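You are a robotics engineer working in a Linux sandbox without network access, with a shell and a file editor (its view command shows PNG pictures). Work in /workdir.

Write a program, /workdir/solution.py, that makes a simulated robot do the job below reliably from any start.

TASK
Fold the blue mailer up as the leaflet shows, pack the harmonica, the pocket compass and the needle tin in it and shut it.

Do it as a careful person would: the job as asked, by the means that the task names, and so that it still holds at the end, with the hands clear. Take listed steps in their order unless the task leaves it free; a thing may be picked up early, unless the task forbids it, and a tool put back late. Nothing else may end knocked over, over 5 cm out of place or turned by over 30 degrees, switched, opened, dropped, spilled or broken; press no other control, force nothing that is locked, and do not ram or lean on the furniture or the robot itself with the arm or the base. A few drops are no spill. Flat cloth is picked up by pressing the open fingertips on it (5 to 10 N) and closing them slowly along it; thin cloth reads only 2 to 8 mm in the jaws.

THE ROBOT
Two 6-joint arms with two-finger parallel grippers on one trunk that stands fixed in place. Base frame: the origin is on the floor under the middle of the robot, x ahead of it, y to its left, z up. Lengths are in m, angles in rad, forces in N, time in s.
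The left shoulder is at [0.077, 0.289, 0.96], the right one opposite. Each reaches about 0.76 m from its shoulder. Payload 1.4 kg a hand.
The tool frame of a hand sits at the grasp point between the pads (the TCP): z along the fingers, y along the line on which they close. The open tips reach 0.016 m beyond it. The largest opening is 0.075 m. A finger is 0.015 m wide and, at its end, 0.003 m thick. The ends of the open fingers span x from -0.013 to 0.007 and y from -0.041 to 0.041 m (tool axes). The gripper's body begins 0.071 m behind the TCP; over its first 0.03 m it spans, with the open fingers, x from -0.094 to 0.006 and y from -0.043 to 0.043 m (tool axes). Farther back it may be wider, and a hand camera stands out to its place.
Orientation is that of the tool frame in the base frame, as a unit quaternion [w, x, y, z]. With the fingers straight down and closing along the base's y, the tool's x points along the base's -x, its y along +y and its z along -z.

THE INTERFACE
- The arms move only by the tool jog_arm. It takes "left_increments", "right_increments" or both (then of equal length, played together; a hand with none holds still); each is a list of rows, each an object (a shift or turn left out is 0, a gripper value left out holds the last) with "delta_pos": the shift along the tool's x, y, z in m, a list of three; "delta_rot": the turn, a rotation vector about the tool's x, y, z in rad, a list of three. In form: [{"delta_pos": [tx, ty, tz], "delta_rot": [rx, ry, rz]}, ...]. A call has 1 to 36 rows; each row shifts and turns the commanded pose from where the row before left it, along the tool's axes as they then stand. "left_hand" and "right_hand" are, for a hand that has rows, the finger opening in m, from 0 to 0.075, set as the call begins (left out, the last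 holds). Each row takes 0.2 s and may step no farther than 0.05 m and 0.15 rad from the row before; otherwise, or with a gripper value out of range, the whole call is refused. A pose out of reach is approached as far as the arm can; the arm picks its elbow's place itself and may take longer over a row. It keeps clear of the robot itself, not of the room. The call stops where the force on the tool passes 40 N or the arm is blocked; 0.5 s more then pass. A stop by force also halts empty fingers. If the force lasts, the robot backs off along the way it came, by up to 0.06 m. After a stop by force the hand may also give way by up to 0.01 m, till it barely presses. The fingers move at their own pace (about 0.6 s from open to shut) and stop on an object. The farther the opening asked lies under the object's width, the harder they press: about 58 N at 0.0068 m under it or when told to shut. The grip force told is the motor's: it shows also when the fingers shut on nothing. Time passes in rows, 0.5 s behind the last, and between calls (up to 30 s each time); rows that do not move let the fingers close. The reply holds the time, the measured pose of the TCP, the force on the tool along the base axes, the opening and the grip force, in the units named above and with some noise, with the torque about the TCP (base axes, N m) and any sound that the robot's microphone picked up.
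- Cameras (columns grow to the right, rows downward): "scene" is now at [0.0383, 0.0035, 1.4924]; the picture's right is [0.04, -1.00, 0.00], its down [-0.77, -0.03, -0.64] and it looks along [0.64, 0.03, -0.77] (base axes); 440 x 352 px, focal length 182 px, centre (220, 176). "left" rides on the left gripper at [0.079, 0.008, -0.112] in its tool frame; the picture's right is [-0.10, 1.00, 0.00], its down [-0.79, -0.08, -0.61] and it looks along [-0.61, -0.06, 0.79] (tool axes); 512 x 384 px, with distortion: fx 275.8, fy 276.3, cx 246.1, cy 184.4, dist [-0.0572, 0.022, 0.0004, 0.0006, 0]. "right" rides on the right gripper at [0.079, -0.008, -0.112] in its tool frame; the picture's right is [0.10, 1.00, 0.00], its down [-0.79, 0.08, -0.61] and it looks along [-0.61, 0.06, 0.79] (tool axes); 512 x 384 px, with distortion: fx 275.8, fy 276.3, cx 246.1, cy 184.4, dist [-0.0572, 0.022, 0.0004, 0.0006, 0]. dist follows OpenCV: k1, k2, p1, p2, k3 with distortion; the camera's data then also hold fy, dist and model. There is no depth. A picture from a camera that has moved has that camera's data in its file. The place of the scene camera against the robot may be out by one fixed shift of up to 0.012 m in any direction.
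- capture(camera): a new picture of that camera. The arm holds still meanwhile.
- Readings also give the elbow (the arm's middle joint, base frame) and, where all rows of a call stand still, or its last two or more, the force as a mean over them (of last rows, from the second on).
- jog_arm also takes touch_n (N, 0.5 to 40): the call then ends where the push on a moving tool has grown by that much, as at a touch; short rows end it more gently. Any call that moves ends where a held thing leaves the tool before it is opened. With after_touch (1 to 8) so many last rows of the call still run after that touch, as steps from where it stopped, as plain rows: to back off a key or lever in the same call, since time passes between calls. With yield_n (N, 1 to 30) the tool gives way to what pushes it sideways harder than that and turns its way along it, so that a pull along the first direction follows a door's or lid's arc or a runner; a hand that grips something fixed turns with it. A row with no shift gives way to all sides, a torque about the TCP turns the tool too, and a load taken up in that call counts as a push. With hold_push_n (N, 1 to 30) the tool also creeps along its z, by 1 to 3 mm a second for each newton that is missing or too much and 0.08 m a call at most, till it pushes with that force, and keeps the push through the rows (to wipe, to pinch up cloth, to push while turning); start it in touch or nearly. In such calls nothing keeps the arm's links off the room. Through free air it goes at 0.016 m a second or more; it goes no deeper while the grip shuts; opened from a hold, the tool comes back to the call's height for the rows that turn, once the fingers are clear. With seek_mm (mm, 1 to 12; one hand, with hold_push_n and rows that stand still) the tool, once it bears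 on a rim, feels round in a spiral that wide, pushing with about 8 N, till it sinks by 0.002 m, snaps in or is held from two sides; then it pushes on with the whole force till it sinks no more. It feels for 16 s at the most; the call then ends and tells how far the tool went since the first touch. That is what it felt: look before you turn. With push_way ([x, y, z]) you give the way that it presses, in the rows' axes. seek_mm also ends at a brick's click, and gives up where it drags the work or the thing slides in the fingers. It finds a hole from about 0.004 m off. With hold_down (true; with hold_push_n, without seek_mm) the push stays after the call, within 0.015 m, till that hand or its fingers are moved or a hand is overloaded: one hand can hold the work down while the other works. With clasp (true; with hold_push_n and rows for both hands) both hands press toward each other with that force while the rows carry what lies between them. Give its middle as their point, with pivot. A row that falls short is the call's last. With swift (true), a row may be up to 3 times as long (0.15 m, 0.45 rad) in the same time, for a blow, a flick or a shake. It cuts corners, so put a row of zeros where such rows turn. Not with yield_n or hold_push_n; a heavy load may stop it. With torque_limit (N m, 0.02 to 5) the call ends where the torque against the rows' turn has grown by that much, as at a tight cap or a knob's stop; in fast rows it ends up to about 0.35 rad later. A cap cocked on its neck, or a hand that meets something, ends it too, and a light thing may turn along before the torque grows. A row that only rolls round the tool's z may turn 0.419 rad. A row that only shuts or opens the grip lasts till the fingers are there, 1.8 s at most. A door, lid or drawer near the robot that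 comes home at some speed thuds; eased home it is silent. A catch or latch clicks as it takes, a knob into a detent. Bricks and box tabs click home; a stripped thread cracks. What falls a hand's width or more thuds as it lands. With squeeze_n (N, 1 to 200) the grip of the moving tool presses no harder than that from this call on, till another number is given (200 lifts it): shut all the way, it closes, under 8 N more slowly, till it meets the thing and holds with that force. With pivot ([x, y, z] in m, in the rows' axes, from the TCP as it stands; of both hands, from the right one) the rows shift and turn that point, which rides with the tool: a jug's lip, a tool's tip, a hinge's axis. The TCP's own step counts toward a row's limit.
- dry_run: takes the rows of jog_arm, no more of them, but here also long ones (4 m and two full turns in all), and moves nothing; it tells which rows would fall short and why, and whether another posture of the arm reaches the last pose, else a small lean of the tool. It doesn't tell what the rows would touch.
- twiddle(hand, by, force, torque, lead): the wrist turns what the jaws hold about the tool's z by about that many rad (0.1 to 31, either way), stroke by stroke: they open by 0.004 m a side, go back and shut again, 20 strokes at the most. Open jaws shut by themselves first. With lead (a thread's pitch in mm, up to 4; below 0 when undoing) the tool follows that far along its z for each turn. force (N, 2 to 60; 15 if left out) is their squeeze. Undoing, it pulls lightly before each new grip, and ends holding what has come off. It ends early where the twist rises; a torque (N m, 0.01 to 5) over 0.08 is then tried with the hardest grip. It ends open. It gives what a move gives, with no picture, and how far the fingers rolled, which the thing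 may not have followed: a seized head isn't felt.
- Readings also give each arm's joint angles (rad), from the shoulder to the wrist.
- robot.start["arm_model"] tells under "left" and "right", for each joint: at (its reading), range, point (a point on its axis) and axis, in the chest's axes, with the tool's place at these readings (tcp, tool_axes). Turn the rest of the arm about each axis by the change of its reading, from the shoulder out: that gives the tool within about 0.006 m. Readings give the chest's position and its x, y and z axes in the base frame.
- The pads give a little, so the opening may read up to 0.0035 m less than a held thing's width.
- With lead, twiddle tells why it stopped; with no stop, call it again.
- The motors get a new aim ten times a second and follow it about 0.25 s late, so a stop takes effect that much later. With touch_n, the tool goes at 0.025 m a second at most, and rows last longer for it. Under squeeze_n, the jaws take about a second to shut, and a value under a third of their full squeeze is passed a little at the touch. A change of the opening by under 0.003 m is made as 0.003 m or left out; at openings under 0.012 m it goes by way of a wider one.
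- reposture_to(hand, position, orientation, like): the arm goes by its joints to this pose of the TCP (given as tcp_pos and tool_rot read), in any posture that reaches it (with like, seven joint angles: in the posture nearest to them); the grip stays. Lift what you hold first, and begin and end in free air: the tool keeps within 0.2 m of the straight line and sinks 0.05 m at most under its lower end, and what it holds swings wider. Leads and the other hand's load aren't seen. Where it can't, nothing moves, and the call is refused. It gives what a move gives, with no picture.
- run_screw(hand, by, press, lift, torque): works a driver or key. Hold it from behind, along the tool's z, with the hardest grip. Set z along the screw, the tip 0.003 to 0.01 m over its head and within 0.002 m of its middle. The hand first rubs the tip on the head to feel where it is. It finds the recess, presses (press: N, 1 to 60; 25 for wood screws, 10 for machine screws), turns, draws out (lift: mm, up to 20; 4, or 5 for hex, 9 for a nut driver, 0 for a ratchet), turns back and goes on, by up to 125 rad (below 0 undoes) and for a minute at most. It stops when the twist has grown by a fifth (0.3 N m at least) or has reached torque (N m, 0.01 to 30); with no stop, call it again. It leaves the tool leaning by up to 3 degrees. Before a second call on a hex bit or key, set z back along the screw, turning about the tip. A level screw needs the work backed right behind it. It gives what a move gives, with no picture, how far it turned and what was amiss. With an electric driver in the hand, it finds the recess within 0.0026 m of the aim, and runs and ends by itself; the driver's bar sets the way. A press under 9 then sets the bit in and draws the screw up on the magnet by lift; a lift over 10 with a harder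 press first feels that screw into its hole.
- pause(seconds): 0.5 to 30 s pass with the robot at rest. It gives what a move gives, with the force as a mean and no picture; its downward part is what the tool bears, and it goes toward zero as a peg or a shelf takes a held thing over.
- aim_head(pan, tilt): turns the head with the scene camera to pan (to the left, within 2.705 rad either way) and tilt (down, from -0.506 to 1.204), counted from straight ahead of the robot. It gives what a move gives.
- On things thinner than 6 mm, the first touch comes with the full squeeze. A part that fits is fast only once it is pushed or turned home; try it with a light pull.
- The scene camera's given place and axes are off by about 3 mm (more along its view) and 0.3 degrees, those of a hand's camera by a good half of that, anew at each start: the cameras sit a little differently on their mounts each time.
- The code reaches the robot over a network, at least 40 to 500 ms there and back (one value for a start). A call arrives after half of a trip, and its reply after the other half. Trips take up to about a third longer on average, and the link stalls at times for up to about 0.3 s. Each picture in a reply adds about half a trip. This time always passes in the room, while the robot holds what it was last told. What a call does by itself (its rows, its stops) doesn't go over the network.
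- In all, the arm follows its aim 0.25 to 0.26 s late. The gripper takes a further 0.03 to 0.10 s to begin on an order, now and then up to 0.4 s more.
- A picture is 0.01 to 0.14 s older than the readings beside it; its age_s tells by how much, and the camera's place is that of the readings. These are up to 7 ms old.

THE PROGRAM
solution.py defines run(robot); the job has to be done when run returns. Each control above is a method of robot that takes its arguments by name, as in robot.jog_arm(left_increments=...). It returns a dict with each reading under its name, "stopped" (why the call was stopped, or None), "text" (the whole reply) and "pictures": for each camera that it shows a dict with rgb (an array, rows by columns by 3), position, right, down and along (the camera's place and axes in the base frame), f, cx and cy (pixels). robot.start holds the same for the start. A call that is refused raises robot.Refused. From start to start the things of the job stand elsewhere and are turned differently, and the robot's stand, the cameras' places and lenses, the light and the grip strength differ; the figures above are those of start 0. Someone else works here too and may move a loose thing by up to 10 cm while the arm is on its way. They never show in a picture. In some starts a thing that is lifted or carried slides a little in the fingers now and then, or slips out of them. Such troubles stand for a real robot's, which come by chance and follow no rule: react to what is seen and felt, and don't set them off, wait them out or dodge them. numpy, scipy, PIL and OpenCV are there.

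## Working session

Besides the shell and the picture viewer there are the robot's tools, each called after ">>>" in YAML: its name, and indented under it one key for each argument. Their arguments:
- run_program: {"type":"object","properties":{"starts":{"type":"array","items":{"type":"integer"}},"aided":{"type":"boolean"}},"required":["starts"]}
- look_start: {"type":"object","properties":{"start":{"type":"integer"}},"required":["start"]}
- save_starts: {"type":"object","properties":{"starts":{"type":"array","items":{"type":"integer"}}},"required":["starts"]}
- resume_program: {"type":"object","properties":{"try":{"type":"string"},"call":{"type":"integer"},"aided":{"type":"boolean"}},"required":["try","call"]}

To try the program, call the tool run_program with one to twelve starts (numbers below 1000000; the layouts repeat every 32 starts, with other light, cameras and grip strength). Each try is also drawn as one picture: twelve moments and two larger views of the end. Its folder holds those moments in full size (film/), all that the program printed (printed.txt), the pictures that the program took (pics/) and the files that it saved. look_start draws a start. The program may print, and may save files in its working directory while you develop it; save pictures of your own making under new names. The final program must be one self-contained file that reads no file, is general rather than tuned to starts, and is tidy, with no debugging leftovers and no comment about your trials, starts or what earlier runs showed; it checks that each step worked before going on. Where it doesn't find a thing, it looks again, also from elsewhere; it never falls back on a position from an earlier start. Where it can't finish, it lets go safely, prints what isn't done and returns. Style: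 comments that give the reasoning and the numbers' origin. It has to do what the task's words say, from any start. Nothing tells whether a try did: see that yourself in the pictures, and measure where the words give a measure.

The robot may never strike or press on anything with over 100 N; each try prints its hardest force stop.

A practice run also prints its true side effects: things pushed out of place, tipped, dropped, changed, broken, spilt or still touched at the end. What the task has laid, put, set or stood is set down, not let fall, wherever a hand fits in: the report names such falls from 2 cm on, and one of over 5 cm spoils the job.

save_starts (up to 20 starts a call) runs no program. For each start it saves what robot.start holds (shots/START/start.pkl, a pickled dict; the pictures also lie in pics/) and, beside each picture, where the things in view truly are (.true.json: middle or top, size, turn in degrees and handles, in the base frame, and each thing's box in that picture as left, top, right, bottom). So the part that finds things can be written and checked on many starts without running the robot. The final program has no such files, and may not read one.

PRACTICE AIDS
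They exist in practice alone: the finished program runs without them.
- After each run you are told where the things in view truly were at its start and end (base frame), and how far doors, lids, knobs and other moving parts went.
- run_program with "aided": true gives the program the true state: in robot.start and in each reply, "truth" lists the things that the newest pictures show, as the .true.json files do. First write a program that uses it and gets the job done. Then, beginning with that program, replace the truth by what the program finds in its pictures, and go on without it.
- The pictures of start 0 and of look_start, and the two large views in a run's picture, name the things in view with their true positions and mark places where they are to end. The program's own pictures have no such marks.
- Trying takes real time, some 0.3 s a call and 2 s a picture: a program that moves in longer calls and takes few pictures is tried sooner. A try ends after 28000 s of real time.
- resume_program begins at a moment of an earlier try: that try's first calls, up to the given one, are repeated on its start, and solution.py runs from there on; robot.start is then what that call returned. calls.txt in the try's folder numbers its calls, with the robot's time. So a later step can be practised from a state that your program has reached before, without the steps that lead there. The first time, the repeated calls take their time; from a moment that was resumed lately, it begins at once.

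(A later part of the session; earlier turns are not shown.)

```bash
cd /workdir; cat dev/c_box.py dev/d_see.py
```

```text
CARD = 3.0   # mm; the creases lie in the middle of this thickness


class Panel:
    """A piece of the blank as it lies flat (mm): its crease, the way from there outward, and its outline.

    The outline starts and ends on the crease. u runs from the front wall to the lid, v to the left, w up."""

    def __init__(self, name, parent, outward, outline):
        self.name, self.parent = name, parent
        self.outline = np.c_[np.array(outline, float), np.zeros(len(outline))]
        self.outward = np.array([*outward, 0.0])
        self.axis = cross(self.outward, UP)
        self.hinge = (self.outline[0] + self.outline[-1]) / 2 + UP * CARD / 2
        corners = self.outline[:, :2].astype(np.float32)
        grid = np.mgrid[-120:280:6, -222:222:6].reshape(2, -1).T.astype(float)
        grid = grid[((grid > corners.min(0)) & (grid < corners.max(0))).all(1)]
        points = [p for p in grid if cv2.pointPolygonTest(corners, tuple(p), False) > 0]
        for a, b in zip(corners, np.roll(corners, 1, axis=0)):
            points += list(np.linspace(a, b, int(np.linalg.norm(b - a) / 5) + 2))
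        self.cloud = np.c_[points, np.full(len(points), CARD / 2)]
        rim = np.linspace(self.outline, np.roll(self.outline, -1, axis=0), 3, endpoint=False).reshape(-1, 3)
        self.slab = np.vstack([rim, rim + UP * CARD])


def blank_panels():
    def both_halves(half, mirror):
        return half + [(u * mirror[0], v * mirror[1]) for u, v in half[::-1]]

    def across_v(half):
        return both_halves(half, (1, -1))

    def across_u(half, side):
        return both_halves([(u, v * side) for u, v in half], (-1, 1))

    panels = [
        Panel('floor', None, (1, 0), across_v([(-51.5, 88.3), (51.5, 88.3)])),
        Panel('front wall', 'floor', (-1, 0), across_v([(-51.5, 85), (-114.3, 85), (-114.3, 11), (-105, 5)])),
        Panel('back wall', 'floor', (1, 0), across_v([(51.5, 85), (114.4, 85)])),
        Panel('lid', 'back wall', (1, 0), across_v([(114.4, 77), (214.1, 77)])),
        Panel('tuck flap', 'lid', (1, 0),
              across_v([(214.1, 72.4), (250.9, 72.4), (259.8, 69.9), (266.8, 63.9), (271.2, 54.5)]))]
    ear = [(54.5, 85), (54.5, 129), (57.5, 132.4), (96.7, 132.5), (111, 107.7), (112.5, 85)]
    wing = [(116.5, 77), (117, 85), (124.7, 98.6), (135.3, 111.5), (148.6, 123.2), (160.7, 131.3), (189, 130.8), (207.9, 77)]
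    for hand, side in (('left', 1), ('right', -1)):
        out = (0, side)
        panels += [
            Panel(hand + ' front ear', 'front wall', out, [(-u, v * side) for u, v in ear]),
            Panel(hand + ' back ear', 'back wall', out, [(u, v * side) for u, v in ear]),
            Panel(hand + ' outer wall', 'floor', out, across_u([(52.7, 88.3), (52.7, 151.3)], side)),
            Panel(hand + ' wall top', hand + ' outer wall', out, across_u([(48.8, 151.3), (48.8, 158.1)], side)),
            Panel(hand + ' inner wall', hand + ' wall top', out, across_u([(48.8, 158.1), (45.7, 219.6)], side)),
            Panel(hand + ' lid wing', 'lid', out, [(u, v * side) for u, v in wing])]
    return {panel.name: panel for panel in panels}


PANELS = blank_panels()
CREASES = list(PANELS)[1:]


def carries(crease, name):
    """Whether a panel moves when this crease folds."""
    return name is not None and (name == crease or carries(crease, PANELS[name].parent))


class Mailer:
    """Where the mailer's floor lies (m, degrees) and how far each crease is folded (degrees)."""

    def __init__(self, x, y, yaw, folds=None):
        self.x, self.y, self.yaw = x, y, yaw
        self.folds = {**dict.fromkeys(CREASES, 0.0), **(folds or {})}
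        self.frames = {'floor': (rot_z(yaw), np.array([x, y, TABLE]))}

    @classmethod
    def of(cls, state):
        return cls(*state[:3], dict(zip(CREASES, state[3:])))

    def state(self):
        return np.array([self.x, self.y, self.yaw, *self.folds.values()])

    def folded(self, folds):
        return Mailer(self.x, self.y, self.yaw, {**self.folds, **folds})

    def moved(self, x, y, yaw):
        return Mailer(x, y, yaw, self.folds)

    def sweep(self, creases, *keys, step):
        """The mailer as these creases go from each set of angles to the next, at most a step apart."""
        keys = np.array(keys, float)
        angles = [np.linspace(a, b, int(np.ceil(np.abs(b - a).max() / step)) + 1)[1:] for a, b in zip(keys, keys[1:])]
        return [self.folded(dict(zip(creases, row))) for row in np.vstack(angles)]

    def frame(self, name='floor'):
        """Turn and shift that take a panel from the flat drawing (in m) to the base frame."""
        if name not in self.frames:
            panel = PANELS[name]
            rot, shift = self.frame(panel.parent)
            fold = turn(panel.axis, self.folds[name] * DEG)
            self.frames[name] = rot @ fold, shift + rot @ (panel.hinge - fold @ panel.hinge) * MM
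        return self.frames[name]

    def point(self, flat, name='floor'):
        rot, shift = self.frame(name)
        return np.asarray(flat, float) * MM @ rot.T + shift

    def way(self, flat, name='floor'):
        return np.asarray(flat, float) @ self.frame(name)[0].T

    def local(self, point, name='floor'):
        rot, shift = self.frame(name)
        return (point - shift) @ rot / MM

    def cloud(self):
        return np.vstack([self.point(panel.cloud, name) for name, panel in PANELS.items()])


class Camera:
    """A camera, and by what shift and turn (its own axes) it sits otherwise than it is told to."""

    def __init__(self, start, name, arm=None):
        self.name, self.arm = name, arm
        self.error = np.zeros(6)
        self.doubt = np.array([1.5 * MM] * 3 + [0.2 * DEG] * 3 if arm else [8 * MM] * 3 + [0.4 * DEG] * 3)
        if arm:
            pos, rot = View.told_pose(start['pictures'][name])
            self.mount = arm.read_rot.T @ (pos - arm.read_pos), arm.read_rot.T @ rot


def blueness_of(rgb):
    """About +0.3 on the card, -0.3 on the wood and 0 on what is grey, in light or shade."""
    red, _, blue = np.moveaxis(rgb.astype(np.float32), 2, 0)
    return (blue - red) / (blue + red + 20)


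def hand_hulls(opening):
    """The hand as its own camera sees it: the corners (m, tool axes) of each finger and of the body."""
    finger = np.array([(8, -1, 17), (8, 4, 17), (-6, -1, 17), (-6, 4, 17), (7, 18, -36), (6, 29, -54), (6, 29, -70),
                       (8, -1, -70), (-94, -1, -52), (-94, 27, -52), (-50, 12, -24)]) + (0, opening / MM / 2, 0)
    body = np.array([(x, y, z) for x in (4, -50) for y in (-48, 48) for z in (-66, -130)])
    return finger * MM, finger * (MM, -MM, MM), body * MM


class View:
    """A picture with its camera's pose, and the pixels that the robot itself covers in it."""

    def __init__(self, camera, picture, arms):
        self.camera = camera
        self.rgb = np.asarray(picture['rgb'])
        self.size = np.array(self.rgb.shape[1::-1])
        self.focal = np.array([picture['f'], picture.get('fy', picture['f'])])
        self.centre = np.array([picture['cx'], picture['cy']])
        self.dist = picture.get('dist', np.zeros(5))
        self.told = self.told_pose(picture)
        if camera.arm:
            rot = self.told[1] @ camera.mount[1].T
            self.q = camera.arm.angles(self.told[0] - rot @ camera.mount[0], rot, camera.arm.q)
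        self.slack = np.zeros(6)   # play in the joints, different in each picture
        self.marks = None
        self.place()
        self.hidden = np.zeros(self.size[::-1], np.uint8)
        for arm in arms:
            pos, rot = arm.pose()
            for hull in hand_hulls(arm.gap):
                if arm is camera.arm or ((hull @ rot.T + pos - self.pos) @ self.rot[:, 2]).min() > 0.02:
                    self.paint(self.hidden, self.project(hull @ rot.T + pos))
            for *centre, radius in [] if arm is camera.arm else arm.balls(arm.q):
                depth = (centre - self.pos) @ self.rot[:, 2]
                if depth > radius + 0.01:
                    pixel = np.clip(self.project(np.array(centre)), -3e3, 3e3).astype(int).tolist()
                    cv2.circle(self.hidden, pixel, int(self.focal[0] * (radius + 0.004) / depth), 1, -1)

    def blueness(self):
        return blueness_of(self.rgb) * (1 - self.hidden)

    def cardness(self):
        return np.clip((self.blueness - 0.03) / 0.1, -1, 1) * (1 - self.hidden)

    @staticmethod
    def told_pose(picture):
        axes = np.array([picture['right'], picture['down'], picture['along']]).T
        return np.array(picture['position']), Rotation.from_matrix(axes).as_matrix()

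    def place(self):
        pos, rot = self.told
        if self.camera.arm:
            pos, rot = self.camera.arm.pose(self.q, self.camera.mount[0])
            rot = rot @ self.camera.mount[1]
        error = self.camera.error + self.slack
        self.pos, self.rot = pos + rot @ error[:3], rot @ rot_of(error[3:])

    def project(self, points):
        """Pixels of points in the base frame; those behind the lens or far outside land far outside."""
        local = (points - self.pos) @ self.rot
        depth = np.maximum(local[..., 2], 0.005)
        x, y = local[..., 0] / depth, local[..., 1] / depth
        k1, k2, p1, p2, _ = self.dist
        r2 = np.minimum(x * x + y * y, 2.0)
        gain = 1 + k1 * r2 + k2 * r2 * r2
        xy = np.clip(x * y, -1, 1)
        bent = np.stack([x * gain + 2 * p1 * xy + p2 * (r2 + 2 * np.minimum(x * x, 2)),
                         y * gain + 2 * p2 * xy + p1 * (r2 + 2 * np.minimum(y * y, 2))], -1)
        return bent * self.focal + self.centre

    def from_above(self, image, middle, half, step, height, outside=0, steep=False):
        """The image laid onto a level plane: rows run along x and columns along y, around a middle."""
        spans = (at + np.arange(-round(h / step), round(h / step) + 1) * step for at, h in zip(middle, np.broadcast_to(half, 2)))
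        x, y = np.meshgrid(*spans, indexing='ij')
        pixels = self.project(np.stack([x, y, np.full_like(x, height)], -1)).astype(np.float32)
        if steep:   # seen flatter than 26 degrees, things are drawn out to twice their height and more
            pixels[np.hypot(x - self.pos[0], y - self.pos[1]) > 2 * (self.pos[2] - height)] = -9
        return cv2.remap(image, pixels[..., 0], pixels[..., 1], cv2.INTER_LINEAR, borderValue=outside)

    @staticmethod
    def paint(mask, pixels):
        cv2.fillConvexPoly(mask, cv2.convexHull(np.round(np.clip(pixels, -3e3, 3e3) * 8).astype(np.int32)), 1, shift=3)

    def shadow(self, mailer):
        """The pixels that the mailer would cover."""
        mask = np.zeros(self.size[::-1], np.uint8)
        slabs = [mailer.point(panel.slab, name) for name, panel in PANELS.items()]
        for pixels in np.split(self.project(np.vstack(slabs)), np.cumsum([len(slab) for slab in slabs[:-1]])):
            self.paint(mask, pixels)
        return mask

    def misfit(self, mailer):
        """Of the pixels that the mailer would cover, how many show wood, and how many there are."""
        covered = (self.shadow(mailer) > 0) & (self.hidden == 0)
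        return np.array([(self.blueness[covered] < -0.1).sum(), covered.sum()])


def rim_points():
    """Points every 4 mm along the edges of all panels: panel, place, way along the edge, way outward."""
    rows = []
    for index, panel in enumerate(PANELS.values()):
        for a, b in zip(panel.outline, np.roll(panel.outline, -1, axis=0)):
            length, along = np.linalg.norm(b - a), unit(b - a)
            outward = cross(along, UP)
            outward *= np.sign(outward @ (a - panel.outline.mean(0)))
            if length > 9:
                rows += [np.r_[index, a + s * along, along, outward] for s in np.linspace(3, length - 3, int(length / 4))]
    rows = np.array(rows)
    return rows[:, 0].astype(int), rows[:, 1:4], rows[:, 4:7], rows[:, 7:]


RIM_PANEL, RIM_PLACE, RIM_ALONG, RIM_OUTWARD = rim_points()
RIM_MOVED = np.array([[carries(crease, name) for crease in CREASES] for name in PANELS])[RIM_PANEL]


def rim_frames(mailer):
    rots, shifts = (np.array(part)[RIM_PANEL] for part in zip(*(mailer.frame(name) for name in PANELS)))
    return rots, shifts


def mark_edges(view, mailer, reach):
    """Find, within reach (px) of where the model puts it, each bit of the outline that stands out against wood."""
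    rots, shifts = rim_frames(mailer)
    place, along, outward = (np.einsum('nij,nj->ni', rots, part) for part in (RIM_PLACE * MM, RIM_ALONG, RIM_OUTWARD))
    sight, face = view.pos - place - shifts, rots[:, :, 2]
    # Of the card's two faces, the outline belongs to the far one where the cut edge is seen, else to the near one.
    upper = ((sight * face).sum(1) > 0) != ((sight * outward).sum(1) > 0)
    flat = RIM_PLACE + UP * np.where(upper, CARD - 0.2, 0.2)[:, None]
    points = np.einsum('nij,nj->ni', rots, flat * MM) + shifts
    pixels = view.project(points)
    normals = unit(view.project(points + along * MM) - pixels + 1e-9)[:, ::-1] * [1, -1]
    beyond = view.project(points + (outward + face * np.where(upper, 1, -1)[:, None]) * MM) - pixels
    normals *= np.sign((normals * beyond).sum(1))[:, None]

    def sample(image, offsets, order):
        at = pixels[:, None] + offsets[None, :, None] * normals[:, None]
        return map_coordinates(image, [at[..., 1], at[..., 0]], order=order, cval=0)

    free = (sample(view.shadow(mailer), np.array([2.0, 4.5]), 0) == 0).all(1) & ((points - view.pos) @ view.rot[:, 2] > 0.03)
    free &= (np.abs(pixels - view.size / 2) < view.size / 2 - 4).all(1)
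    offsets = np.arange(-reach - 3, reach + 3.1, 0.5)
    blue = sample(view.blueness, offsets, 1)
    drop = np.where((blue[:, :-12] > 0.1) & (blue[:, 12:] < -0.08), blue[:, 4:-8] - blue[:, 8:-4], 0)
    best = (drop * np.exp(-0.5 * (offsets[6:-6] / reach) ** 2)).argmax(1)
    weight = np.where(np.abs(np.arange(drop.shape[1]) - best[:, None]) <= 3, np.maximum(drop, 0), 0)
    found = pixels + normals * ((weight @ offsets[6:-6]) / (weight.sum(1) + 1e-9))[:, None]
    seen = np.nonzero(free & (drop.max(1) > 0.12))[0]
    view.marks = seen, flat[seen], found[seen], normals[seen]


def fit(mailer, views, doubts, prior, spread, slack=1.0, calibrate=False, rounds=3):
    """The mailer, moved and folded until its outline lies on the views' marks (robust Gauss-Newton).

    doubts: how far x, y, yaw and each crease may be from the prior. spread: the miss (px) at which a mark counts half.
    slack: a factor on the play allowed to each picture's pose. With calibrate, the joints' zeros and the cameras'
    mounts are fitted too."""
    cameras = list(dict.fromkeys(view.camera for view in views)) if calibrate else []
    for _ in range(rounds):
        away, sigma = [mailer.state() - prior.state()], [doubts]
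        for camera in cameras:
            away += [camera.error, camera.arm.error if camera.arm else np.zeros(12)]
            sigma += [camera.doubt, np.r_[[2 * DEG] * 6, 8 * MM, 8 * MM, 4 * MM, [0.6 * DEG] * 3]]
        away += [view.slack for view in views]
        sigma += [np.array([0.6 * MM] * 3 + [0.15 * DEG] * 3) * slack] * len(views)
        away, sigma = np.concatenate(away), np.concatenate(sigma) + 1e-9
        normal, pull = np.eye(len(away)), -away / sigma
        rots, shifts = rim_frames(mailer)
        axes = np.array([UP] + [mailer.way(PANELS[name].axis, name) for name in CREASES])
        pivots = np.array([mailer.point((0, 0, 0))] + [mailer.point(PANELS[name].hinge, name) for name in CREASES])
        for index, view in enumerate(views):
            seen, flat, found, normals = view.marks
            points = np.einsum('nij,nj->ni', rots[seen], flat * MM) + shifts[seen]
            pixels = view.project(points)
            miss = ((found - pixels) * normals).sum(1)
            slope = np.stack([((view.project(points + 1e-5 * e) - pixels) * normals).sum(1) / 1e-5 for e in np.eye(3)], 1)

            def turning(axes, pivots):
                return cross(points, slope) @ axes.T - slope @ cross(axes, pivots).T

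            jac = np.zeros((len(seen), len(away)))
            jac[:, :2] = slope[:, :2]
            jac[:, 2:len(doubts)] = turning(axes, pivots) * DEG
            jac[:, 3:len(doubts)] *= RIM_MOVED[seen]
            by_camera = -np.c_[slope @ view.rot, turning(view.rot.T, np.tile(view.pos, (3, 1)))]
            first = len(doubts) + 18 * len(cameras) + 6 * index
            jac[:, first:first + 6] = by_camera
            if calibrate:
                first, arm = len(doubts) + 18 * cameras.index(view.camera), view.camera.arm
                jac[:, first:first + 6] = by_camera
                if arm:
                    _, _, joints, joint_axes = arm.chain.links(view.q)
                    jac[:, first + 6:first + 18] = -np.c_[turning(joint_axes, joints), slope, turning(np.eye(3), joints[[0] * 3])]
            # Neighbouring marks share their errors, so each counts as if it were good to 1 px only.
            weight = 1 / (1 + (miss / spread) ** 2)
            jac *= sigma
            normal += jac.T @ (jac * weight[:, None])
            pull += jac.T @ (weight * miss)
            view.miss = miss
        step = np.linalg.solve(normal, pull) * sigma
        mailer = Mailer.of(mailer.state() + step[:len(doubts)])
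        rest = iter(step[len(doubts):].reshape(-1, 6))
        for camera in cameras:
            camera.error, error = camera.error + next(rest), np.r_[next(rest), next(rest)]
            if camera.arm:
                camera.arm.correct(camera.arm.error + error)
        for view in views:
            view.slack = view.slack + next(rest)
            view.place()
    return mailer


def scan(prior, views, doubts):
    """The rough match that fit needs to start from: try each doubtful number in turn, in ever finer steps, for the
    mailer that covers the most card and the least wood. A shift by one doubt has to gain 150 px."""
    def score(state):
        mailer = Mailer.of(state)
        gain = sum(cv2.sumElems(view.cardness * view.shadow(mailer))[0] * (1 if view.camera.arm else 4) for view in views)
        return gain - 150 * (((state - prior.state()) / doubts) ** 2).sum()

    state = prior.state()
    widths = doubts / np.r_[3 * MM, 3 * MM, 1.2, [3.0] * len(CREASES)]
    best = score(state)
    for step, count in ((0.5, 4), (0.33, 2), (0.33, 5), (0.17, 2), (0.08, 2)):
        for index in np.argsort(-widths):
            if widths[index] * step < 0.3:
                break
            around = state
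            for k in (*range(-count, 0), *range(1, count + 1)):
                trial = around + k * step * doubts * (np.arange(len(doubts)) == index)
                gain = score(trial)
                if gain > best:
                    best, state = gain, trial
    return Mailer.of(state)


def refine(mailer, views, doubts, prior, reaches=(8, 5, 3), slack=1.0):
    for reach in reaches:
        for view in views:
            mark_edges(view, mailer, reach if view.camera.arm else max(2, reach // 2))
        mailer = fit(mailer, views, doubts, prior, reach / 4, slack)
    return mailer


def doubts_of(shift=0.0, yaw=0.0, creases=None):
    return np.array([shift, shift, yaw] + [(creases or {}).get(name, 0.0) for name in CREASES]) + 1e-9


def search_flat(view, middle, half, yaws):
    """The flat blank's best match in a view laid onto the table, and the share of it that is seen blue there."""
    step, size = 5 * MM, 56
    blue = view.from_above(np.clip(view.blueness / 0.2, -1, 1), middle, half + size * step, step, TABLE + 2 * MM)
    best = None
    for yaw in yaws:
        shape = np.zeros((2 * size + 1,) * 2, np.uint8)
        for panel in PANELS.values():
            corners = (panel.outline * MM @ rot_z(yaw).T)[:, 1::-1] / step + size
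            cv2.fillPoly(shape, [np.round(corners * 8).astype(np.int32)], 1, shift=3)
        pattern = 2 * shape.astype(np.float32) - cv2.dilate(shape, np.ones((7, 7), np.uint8))
        _, score, _, (column, row) = cv2.minMaxLoc(cv2.matchTemplate(blue, pattern, cv2.TM_CCORR))
        if best is None or score > best[0]:
            share = (blue[row:row + len(shape), column:column + len(shape)][shape > 0] > 0.5).mean()
            centre = np.array(middle) + (np.array([row, column]) - (len(blue) - len(shape)) / 2) * step
            best = score, Mailer(*centre, yaw), share
    return best[1:]


def align(view, mailer):
    """Mark the flat blank's outline in a view whose camera may be centimetres and degrees from where it is read."""
    seen, _ = search_flat(view, (mailer.x, mailer.y), 0.08, mailer.yaw + np.arange(-12, 13, 2))
    spin = rot_z(mailer.yaw - seen.yaw)
    pos = mailer.point((0, 0, 0)) + spin @ (view.pos - seen.point((0, 0, 0)))
    view.slack = np.r_[view.rot.T @ (pos - view.pos), vec_of(view.rot.T @ spin @ view.rot)]
    view.place()
    refine(mailer, [view], doubts_of(), mailer, (14, 9, 5, 3), slack=30)
    view.slack = np.zeros(6)
    view.place()


def calibrate(prior, views):
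    mailer = prior
    for spread in (30, 8, 2):
        mailer = fit(mailer, views, doubts_of(0.02, 3), prior, spread, calibrate=True, rounds=2)
    for view in views:
        mark_edges(view, mailer, 3)
    return fit(mailer, views, doubts_of(0.02, 3), prior, 0.6, calibrate=True)


def tie_fingertips(views):
    """Shift the arm's tool to where its own camera sees the two open fingertips.

    The fingers are the only thing that is grey in all the views, so the views' median shows them alone."""
    view, camera, arm = views[0], views[0].camera, views[0].camera.arm
    grey = cv2.resize(np.median([np.abs(blueness_of(v.rgb)) for v in views], axis=0), None, fx=4, fy=4, interpolation=cv2.INTER_CUBIC)
    view.slack = np.zeros(6)
    view.place()
    pos, rot = arm.pose(view.q)
    corners = pos + np.array([(6, -39, 14), (6, 39, 14)]) * MM @ rot.T
    found = []
    for column, row in np.round(4 * view.project(corners)).astype(int):
        patch = grey[row - 48:row + 64, column - 48:column + 48]
        _, parts = cv2.connectedComponents((patch < np.percentile(patch, (3, 70)).mean()).astype(np.uint8))
        rows, columns = np.nonzero(parts == np.bincount(parts[-1], parts[-1] > 0).argmax())
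        apex = np.array([columns[rows < rows.min() + 8].mean() + column - 48, rows.min() + row - 48])
        found.append((apex - 1.5) / 4)
    slope = np.stack([(view.project(corners + MM * way) - view.project(corners)).ravel() for way in rot.T], 1)
    shift = np.linalg.lstsq(slope, (np.array(found) - view.project(corners)).ravel(), rcond=None)[0]
    if np.linalg.norm(shift) < 8:
        arm.chain.tcp = arm.chain.tcp + arm.chain.rot @ shift * MM
        camera.error[:3] -= camera.mount[1].T @ shift * MM
```

```bash
cd /workdir; cat dev/f_room.py dev/m_work.py
```

```text
def tints_of(view, mailer=None):
    """Log ratios red/green and green/blue, less the wood's, and log brightness; NaN on the robot and the mailer."""
    red, green, blue = np.moveaxis(np.log(cv2.GaussianBlur(view.rgb.astype(np.float32), (0, 0), 0.7) + 8), 2, 0)
    tints = np.dstack([red - green, green - blue, green])
    tints[cv2.dilate(view.hidden | (view.shadow(mailer) if mailer else 0), np.ones((5, 5), np.uint8)) > 0] = np.nan
    wood = tints[tints[..., 0] + tints[..., 1] > 0.3]
    return tints - (np.median(wood, 0) if len(wood) else np.zeros(3, np.float32))


def mosaic(views, layers, middle, half, step, height):
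    """One layer for each view, laid onto a level plane; their median drops what only one of them shows."""
    tops = np.sort([view.from_above(layer, middle, half, step, height, np.nan, steep=True) for view, layer in zip(views, layers)], 0)
    count = np.isfinite(tops).sum(0)[None]
    return (np.take_along_axis(tops, np.maximum(count - 1, 0) // 2, 0) + np.take_along_axis(tops, count // 2 % len(tops), 0))[0] / 2


def disc(radius):
    return cv2.getStructuringElement(cv2.MORPH_ELLIPSE, (2 * radius + 1,) * 2)


def edges_of(tints, least):
    """Each edge in a picture as a complex number: its angle is twice that of the normal, whichever side is darker,
    and its size nears 1 where the step per pixel passes least. Colour counts more than brightness."""
    along_x, along_y = (cv2.Sobel(tints * np.float32([2.5, 1.5, 1]), -1, *order) / 8 for order in ((0, 1), (1, 0)))
    slope = along_x + 1j * along_y
    return (slope ** 2).sum(2) * (1 / ((np.abs(slope) ** 2).sum(2) + least ** 2))


class Thing:
    """One of the things to pack (mm). It is known by a patch on its top: the harmonica's steel lid, the compass's
    dial, the tin's red lid. patch is its length, width and corner radius; tint mixes the two log ratios to about 1 on
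    it and 0 on wood."""
    HEIGHT = 0.016

    def __init__(self, name, length, width, tint, patch):
        self.name, self.length, self.width = name, length * MM, width * MM
        self.tint, self.patch = np.float32([*tint, 0]), patch
        self.round = length == width
        self.pos, self.yaw = None, 0.0   # on the table; of a round thing, yaw is where its loop points

    def search(self, views, tints, middle, half, step, yaws, allowed=None, floor=TABLE, on_wood=True):
        """Score, place and turn of the best match. Each sixth of the patch's outline has to show. On wood, each sixth
        should also have the tint and none of the rim around it, and farther out there should be nothing: a copper
        can's top looks like the dial. Colour alone would not do, as steel mirrors the room and glare washes it out."""
        size = int((self.patch[0] / 2 + 28) * MM / step) + 1
        half = np.round(np.array(half) / step) * step
        plane = middle, half + size * step, step, floor + self.HEIGHT
        colour = np.nan_to_num(mosaic(views, [t @ self.tint for t in tints], *plane))
        edges = np.array([edges_of(view.from_above(t, *plane, (np.nan,) * 3, steep=True), 0.012 + 8 * step) for view, t in zip(views, tints)])
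        edges = np.nansum(edges, 0) / np.maximum(np.isfinite(edges).sum(0), 1)
        clutter, colour = np.abs(edges) + 2 * np.clip(-colour - 0.8, 0, 1), np.clip(colour, -0.3, 1.5)
        grid = np.moveaxis(np.mgrid[-size:size + 1, -size:size + 1], 0, 2) * step / MM
        corner, radius, best = np.array(self.patch[:2]) / 2, self.patch[2], (-np.inf,)

        def mean(image, area, factor=1.0):
            return cv2.filter2D(np.float32(image), -1, np.float32(area * factor / area.sum()))[size:-size, size:-size]

        for yaw in [self.yaw] if self.round else yaws:
            local = grid @ rot_z(yaw)[:2, :2]
            beyond = np.abs(local) - corner + radius
            outside = np.linalg.norm(np.maximum(beyond, 0), axis=2) + np.minimum(beyond.max(2), 0) - radius
            sixths = np.round(np.arctan2(local[..., 1] / corner[1], local[..., 0] / corner[0]) / (60 * DEG)) % 6 == np.arange(6)[:, None, None]
            normal = 2 * np.arctan2(*np.gradient(outside)[::-1])
            band, within = np.exp(-0.5 * (outside / max(1.2, 0.6 * step / MM)) ** 2), np.clip(0.5 - outside * MM / step, 0, 1)
            line = [mean(edges.real, part, np.cos(normal)) + mean(edges.imag, part, np.sin(normal)) for part in band * sixths]
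            score = (np.min(line, 0) + np.mean(line, 0)) / 2
            if on_wood:
                face, rim = ([mean(colour, part) for part in area * sixths] for area in (within, (1 - within) * (outside < 8)))
                score += np.clip(np.min(face, 0) - np.max(rim, 0) + np.mean(face, 0) - np.mean(rim, 0), -2, 1.6) / 4
                score -= 0.7 * mean(clutter, (outside > 16) & (outside < 27))
            places = middle - half + np.moveaxis(np.indices(score.shape), 0, 2) * step
            if allowed:
                score = score * allowed(places)
            if score.max() > best[0]:
                best = score.max(), places[np.unravel_index(score.argmax(), score.shape)], yaw
        return best

    def cloud(self):
        spots = np.mgrid[-1:1:9j, -1:1:5j].reshape(2, -1).T
        spots = spots[np.linalg.norm(spots, axis=1) <= 1.1] if self.round else spots
        return np.c_[self.pos + spots * (self.length / 2, self.width / 2) @ rot_z(self.yaw)[:2, :2].T, np.full(len(spots), TABLE + 0.014)]

    def find_loop(self, view, tints):
        """The brass loop is the yellowest spot just outside the case; it sits half way up."""
        turns = np.arange(-180, 180, 5)
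        ring = np.array([[(*self.pos, TABLE + 0.009) + rot_z(a) @ (r * MM, 0, 0) for r in (26, 27.5, 29)] for a in turns])
        pixels = view.project(ring)
        yellow = map_coordinates(np.nan_to_num(tints[..., 1] - tints[..., 0]), [pixels[..., 1], pixels[..., 0]], order=1).mean(1)
        self.yaw = turns[(yellow - np.minimum(np.roll(yellow, 4), np.roll(yellow, -4)).clip(0) * 2).argmax()]

    def balls(self, pos=None, yaw=None):
        """Its footprint as a row of discs (x, y, radius)."""
        pos, yaw = (self.pos, self.yaw) if pos is None else (pos, yaw)
        reach = (self.length - self.width) / 2
        spine = np.linspace(-reach, reach, 5)[:, None] * rot_z(yaw)[:2, 0]
        return np.c_[pos + spine, np.full(5, self.width / 2 + 0.005)]


def things_to_pack():
    return [Thing('harmonica', 100, 27, (-5, 0), (88, 25, 2)), Thing('pocket compass', 48, 48, (-5, 0), (42, 42, 21)),
            Thing('needle tin', 48, 36, (3, -3), (48, 36, 3))]


class Table:
    """The bare wood around the mailer, as a grid of cells."""
    MIDDLE, HALF, CELL = np.array([0.5, 0.0]), np.array([0.39, 0.75]), 0.005

    def __init__(self, views, tints, mailer):
        # Whatever stands on the table has sharp edges in colour or brightness; the grain and the glare have none.
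        layers = [np.where(cv2.dilate(np.isnan(t[..., 0]).astype(np.uint8), disc(2)), np.float32('nan'),
                           cv2.morphologyEx(np.nan_to_num(t), cv2.MORPH_GRADIENT, disc(2)) @ np.float32([2, 0, 1])) for t in tints]
        sharp = mosaic(views, layers, self.MIDDLE, self.HALF, self.CELL, TABLE)
        self.places = self.MIDDLE - self.HALF + np.moveaxis(np.indices(sharp.shape), 0, 2) * self.CELL
        self.plain, self.seed = sharp < 0.4, self.cell(mailer.point((20, 0, 0)))
        # The front edge is the first row, from the mailer toward the robot, that is mostly twice as sharp as the grain.
        rows = np.ma.median(np.ma.masked_invalid(sharp[:, 50:250]), 1).filled(1)
        row = np.nonzero(rows[:self.seed[0]] > 2 * rows[self.seed[0]:self.seed[0] + 20].min())[0].max(initial=0)
        self.edge = self.places[row, 0, 0]
        self.plain |= self.distance(mailer.cloud()) < 0.02
        self.plain[:row + 1] = False
        self.flood(0.02)

    def cell(self, points):
        cells = np.round((np.asarray(points)[..., :2] - self.places[0, 0]) / self.CELL).astype(int)
        return tuple(np.moveaxis(np.clip(cells, 0, np.array(self.places.shape[:2]) - 1), -1, 0))

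    def distance(self, points):
        mask = np.ones(self.places.shape[:2], np.uint8)
        mask[self.cell(points)] = 0
        return cv2.distanceTransform(mask, cv2.DIST_L2, 5) * self.CELL

    def flood(self, radius):
        """Bare is what a disc can reach from the mailer, specks aside."""
        size = round(radius / self.CELL)
        _, parts, stats, _ = cv2.connectedComponentsWithStats((~self.plain).astype(np.uint8))
        plain = (self.plain | (stats[:, cv2.CC_STAT_AREA] < 30)[parts]).astype(np.uint8)
        _, parts = cv2.connectedComponents(cv2.erode(plain, disc(size)))
        self.bare = cv2.dilate((parts == parts[self.seed]).astype(np.uint8), disc(size + size // 4)) & plain > 0
        self.off_bare = self.distance(self.places[self.bare])
        beyond = ~self.bare & (self.places[..., 0] > self.edge + 0.03)
        self.off_clutter = self.distance(self.places[beyond])
        # For the hands: the radio kit on the right is 0.1 m high, the leaflet and the wall are taller.
        foot = self.places[beyond & (self.off_bare < 0.06)][::3]
        self.cloud = np.vstack([np.c_[foot, np.full(len(foot), TABLE + z)][(foot[:, 1] > -0.38) | (z < 0.11)]
                                for z in np.arange(0.01, 0.3, 0.03)])

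    def take_out(self, things):
        for thing in things:
            self.plain |= (self.distance(thing.balls()) < thing.width / 2 + 0.03) & (self.places[..., 0] > self.edge)
        self.seed = self.cell((self.edge + 0.15, self.places[self.seed][1]))
        self.flood(0.06)

    def near_bare(self, points):
        return self.off_bare[self.cell(points)] < 0.045

    def room(self, points):
        """How far points are from the wall, the leaflet and the kit."""
        return self.off_clutter[self.cell(points)]


TIP = (0, 0, 14)   # between the fingers' ends (mm, tool axes)
FLEX = 0.2 * MM    # how far the fingertips give per newton without the joints' readings showing it


class Finger:
    """A point of a hand (mm, tool axes) that pushes card along stations: (point, orientation, push, ways of yielding).
    It keeps the further push that was needed along each of these ways, between the least and the most given for it."""

    def __init__(self, arm, tip, most, least=None):
        self.arm, self.tip, self.most = arm, tip, np.array(most, float)
        self.least = -self.most if least is None else np.array(least, float)
        self.extra = np.zeros(len(most))

    def way(self, stations=()):
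        way = Way(self.arm, self.tip)
        for point, rot, push, ways in stations:
            push = six(push) + self.extra @ [six(w) for w in ways]
            way.to(point + FLEX * push[:3], rot, push=push)
        return way

    def make_up(self, ways):
        wanted = self.extra + 0.8 * self.arm.lacking(*ways)
        if ((wanted < self.least) | (wanted > self.most)).any():   # a push that can't grow mustn't be counted on
            wanted = self.extra + 0.8 * np.array([self.arm.lacking(way)[0] for way in ways])
        self.extra = np.clip(wanted, self.least, self.most)


class Worker:
    """The robot at the table: what it knows of the scene, how it looks, and how it gets about."""

    def __init__(self, robot):
        self.robot = robot
        self.body = Body(robot)
        self.left, self.right = self.arms = self.body.arms
        self.eyes = {arm: Camera(robot.start, arm.hand, arm) for arm in self.arms}
        self.eyes[None] = Camera(robot.start, 'scene')
        self.box = self.table = None
        self.things = things_to_pack()
        self.fast = set()   # creases that the folded sides hold
        self.attempt = 0

    # ---- getting about

    def obstacles(self, but=None, lowest=0.0):
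        clouds = [np.zeros((1, 3))] + [thing.cloud() for thing in self.things if thing.pos is not None and thing is not but]
        clouds += [self.table.cloud] if self.table else []
        clouds = np.vstack(clouds + ([self.box.cloud()] if self.box else []))
        return cKDTree(clouds[(clouds[:, 2] > TABLE + lowest) | (clouds[:, 2] == 0)])

    @staticmethod
    def gaps(tree, balls):
        """How far balls are from these obstacles, and from the plate that the arms stand on."""
        plate = np.linalg.norm(np.maximum(balls[..., [0, 2]] - (0.153, 0.93), 0), axis=-1)
        return np.minimum(tree.query(balls[..., :3], distance_upper_bound=0.09)[0], plate) - balls[..., 3]

    def travel(self, arm, pos, rot, tip=(0, 0, 0), opening=None):
        """Take a hand through free air to a pose. Where the direct way passes close by something, try detours
        that back out from the start and come in to the goal from above, from the side or from the robot."""
        tree, other, way = self.obstacles(), self.body.other(arm).balls(), Way(arm, tip)
        goal = arm.posture(pos, rot, way.tip)
        widest = max(arm.gap, opening or 0)
        ends, random = [(q, *arm.pose(q)) for q in (way.q, goal)], np.random.default_rng(0)

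        def judge(shifts):
            postures = [arm.chain.solve(at + shift, axes, q, 0.05, rounds=6)[0] for (q, at, axes), shift in zip(ends, shifts) if shift.any()]
            balls = np.array([arm.balls(q, widest) for q in [way.q] + arm.between([way.q, *postures, goal])])
            gaps = np.minimum(self.gaps(tree, balls), balls[..., 2] - balls[..., 3] - TABLE + 0.008)
            gaps = np.minimum(gaps.min(1), [room_between(b, other) - 0.008 for b in balls])
            # 30 mm are wanted, as the hand trails its aim; near the ends, only as much as can be won there.
            rows = np.arange(len(gaps))
            lack = np.maximum(np.minimum(0.03, np.minimum(gaps[0] + 0.006 * rows, gaps[-1] + 0.006 * rows[::-1])) - gaps, 0)
            return lack.max() + 0.1 * lack.sum() + 1e-4 * len(gaps), ((gaps > 0.004) | (lack < 0.004)).all(), shifts, postures + [goal]

        def detour(axes, most):
            return unit(random.random(4) ** 3 @ [-axes[:, 2], UP, (0, arm.side, 0), (-1, 0, 0)]) * random.uniform(0.03, most)

        best = judge(np.zeros((2, 3)))
        for attempt in range(300):
            if best[1] and best[0] < 0.007 + 2e-4 * attempt:
                break
            if attempt > 10 and attempt % 2:
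                shifts = best[2] + random.normal(0, 0.03, (2, 3))
            else:
                shifts = np.array([detour(axes, min(0.3, 0.13 + 0.003 * attempt)) * (random.random() < 0.8) for _, _, axes in ends])
            best = min(best, judge(shifts), key=lambda judged: (not judged[1], judged[0]))
        else:
            raise Trouble('the %s hand finds no free way' % arm.hand)
        if attempt > 70: print('   travel', arm.hand, attempt, best[:2], caller())
        self.body.follow(way.through(best[3]), openings=None if opening is None else {arm: opening})

    def aside(self, *arms):
        """Out of the head's view of the table's middle, with the hand's camera turned to it."""
        for arm in arms:
            pos = np.array([0.30, 0.33 * arm.side, 0.97])
            if np.linalg.norm(arm.pose(arm.q_aim)[0] - pos) > 0.005:
                self.travel(arm, pos, rot_z(-20 * arm.side) @ DOWN)

    def steer(self, tracks, chunk=2, astray=np.inf):
        """Take fingers along their stations together, making up for their lag after every few."""
        for first in range(0, len(next(iter(tracks.values()))), chunk):
            self.body.follow(*(finger.way(stations[first:first + chunk]) for finger, stations in tracks.items()))
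            WATCH(self, tracks, first)
            for finger, stations in tracks.items():
                if np.linalg.norm(finger.arm.lag()[:3]) > astray:
                    return False
                finger.make_up(stations[first:first + chunk][-1][3])
        return True

    def ease(self, arm):
        """Stop pushing, where the hand now is."""
        self.body.follow(Way(arm, arm.tip / MM).by(-arm.lag()[:3], push=np.zeros(6), rows=2))

    def let_go(self, arm, opening=0.03, back=0.06):
        self.ease(arm)
        self.body.rest(arm, rows=2, opening=opening, squeeze_n=200)
        way = Way(arm)
        self.body.follow(way.by(-back * way.rot[:, 2], speed=0.015))

    def hand(self, arm, lean=0.0, pitch=0.0):
        """A hand's orientation, square to the mailer: its wrist leans to its own side and pitches toward the robot."""
        return rot_z((self.box.yaw + 45) % 90 - 45) @ rot_x(-lean * arm.side) @ rot_y(-pitch) @ DOWN

    @staticmethod
    def bearing(arm, point):
        """Direction (degrees) and distance of a point from the arm's foot."""
        away = point[:2] - arm.chain.point[0, :2]
        return np.arctan2(away[1], away[0]) / DEG, np.linalg.norm(away)

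    def outreach(self, arm, point):
        """Fingers down with the camera toward the arm's foot, pitched as far as the reach needs."""
        yaw, distance = self.bearing(arm, point)
        return rot_z(yaw) @ rot_y(-np.interp(distance, (0.40, 0.63, 0.72), (5, 42, 60))) @ DOWN

    # ---- looking

    def look(self, arm=None):
        camera = self.eyes[arm]
        return View(camera, self.robot.capture(camera=camera.name)['pictures'][camera.name], self.arms)

    def look_from(self, arm, pos, rot):
        self.travel(arm, np.array(pos), rot, opening=0.075)
        self.body.settle(arm, within=3 * MM, rounds=1)
        return self.look(arm)

    def look_over(self, arm):
        """Three views from high up that together show this hand's half of the table."""
        return [self.look_from(arm, (x, y * arm.side, z), rot_z(yaw * arm.side) @ rot_y(-pitch) @ DOWN)
                for x, y, z, yaw, pitch in ((0.27, 0.30, 1.0, 12, -8), (0.42, 0.22, 1.0, -10, 12), (0.38, 0.32, 0.98, 18, 3))]

    def survey(self):
        """Find the flat blank, and use its known outline to calibrate the arms and the cameras."""
        for camera in self.eyes.values():
            camera.error = np.zeros(6)
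        for arm in self.arms:
            arm.correct(np.zeros(12))
        self.aside(*self.arms)
        self.robot.aim_head(pan=0.0, tilt=1.05)
        views, high = [self.look()], []
        box, share = search_flat(views[0], (0.43, 0.0), 0.3, np.arange(-180, 180, 4))
        if share < 0.6:
            raise Trouble('no flat blue blank in sight')
        self.box = box = refine(box, views, doubts_of(0.02, 5), box, (8, 6, 4), slack=0)
        middle = box.point((45, 0, 0))
        for arm in self.arms:
            for x, y, z, yaw, pitch, lean in [(0.32, 0.14, 0.93, -35, 0, 0), (0.26, 0.05, 0.88, -15, 10, 0), (0.30, 0.0, 0.90, 0, 20, 25),
                                              (0.42, 0.16, 0.90, -80, 10, 0), (0.46, 0.14, 0.90, -100, 0, -15), (0.40, 0.14, 0.84, -90, 45, 0),
                                              (0.36, 0.20, 0.84, -60, 25, 0), (0.36, 0.0, 0.84, 0, 10, 45), (0.30, -0.05, 0.95, 20, 10, 30)]:
                rot = rot_x(-lean * arm.side) @ rot_z(yaw * arm.side) @ rot_y(-pitch) @ DOWN
                pos = np.array([x + (middle[0] - 0.47) / 2, y * arm.side + middle[1] / 2, z])
                if arm.reaches(pos, rot):
                    views.append(self.look_from(arm, pos, rot))
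                    align(views[-1], box)
            high += self.look_over(arm)
            self.aside(arm)
        box = calibrate(box, views)
        for view in high:
            view.place()
            mark_edges(view, box, 6)
        self.box = calibrate(box, views + high)
        misses = np.concatenate([view.miss for view in views[1:]])
        print('   calibration: median miss %.2f px, %d marks' % (np.median(np.abs(misses)), len(misses)))
        if np.median(np.abs(misses)) > 0.8:
            raise Trouble('the pictures of the blank do not agree')
        for arm in self.arms:
            tie_fingertips([view for view in views if view.camera.arm is arm])
        for view in views + high:
            view.place()
        return views[1:] + high

    def measure(self, *arms, loose=(), doubt=24, shift=5 * MM):
        """Fit the mailer anew to pictures by these hands (None: the head). Loose creases may be far from where
        they are expected; if much wood is seen where the mailer should be, search farther."""
        views, prior = [self.look(arm) for arm in arms], self.box
        flat = {name for name in CREASES if prior.point(PANELS[name].outline, name)[:, 2].max() < TABLE + 0.001}
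        creases = {name: doubt if name in loose else 0 if name in self.fast | flat else 6 if prior.folds[name] > 10 else 3 for name in CREASES}
        doubts = doubts_of(shift, shift / (2.5 * MM), creases)
        self.box = refine(scan(prior, views, doubts), views, doubts, prior)
        wood, covered = sum(view.misfit(self.box) for view in views)
        MEASURED(self, views, prior, doubts, wood / max(covered, 1))
        if wood > (0.2 if FRONT in self.fast else 0.1) * covered and shift < 0.05:   # packed things look like wood
            self.box = prior
            self.measure(*dict.fromkeys((*arms, None)), loose=loose, doubt=doubt, shift=0.05)
```

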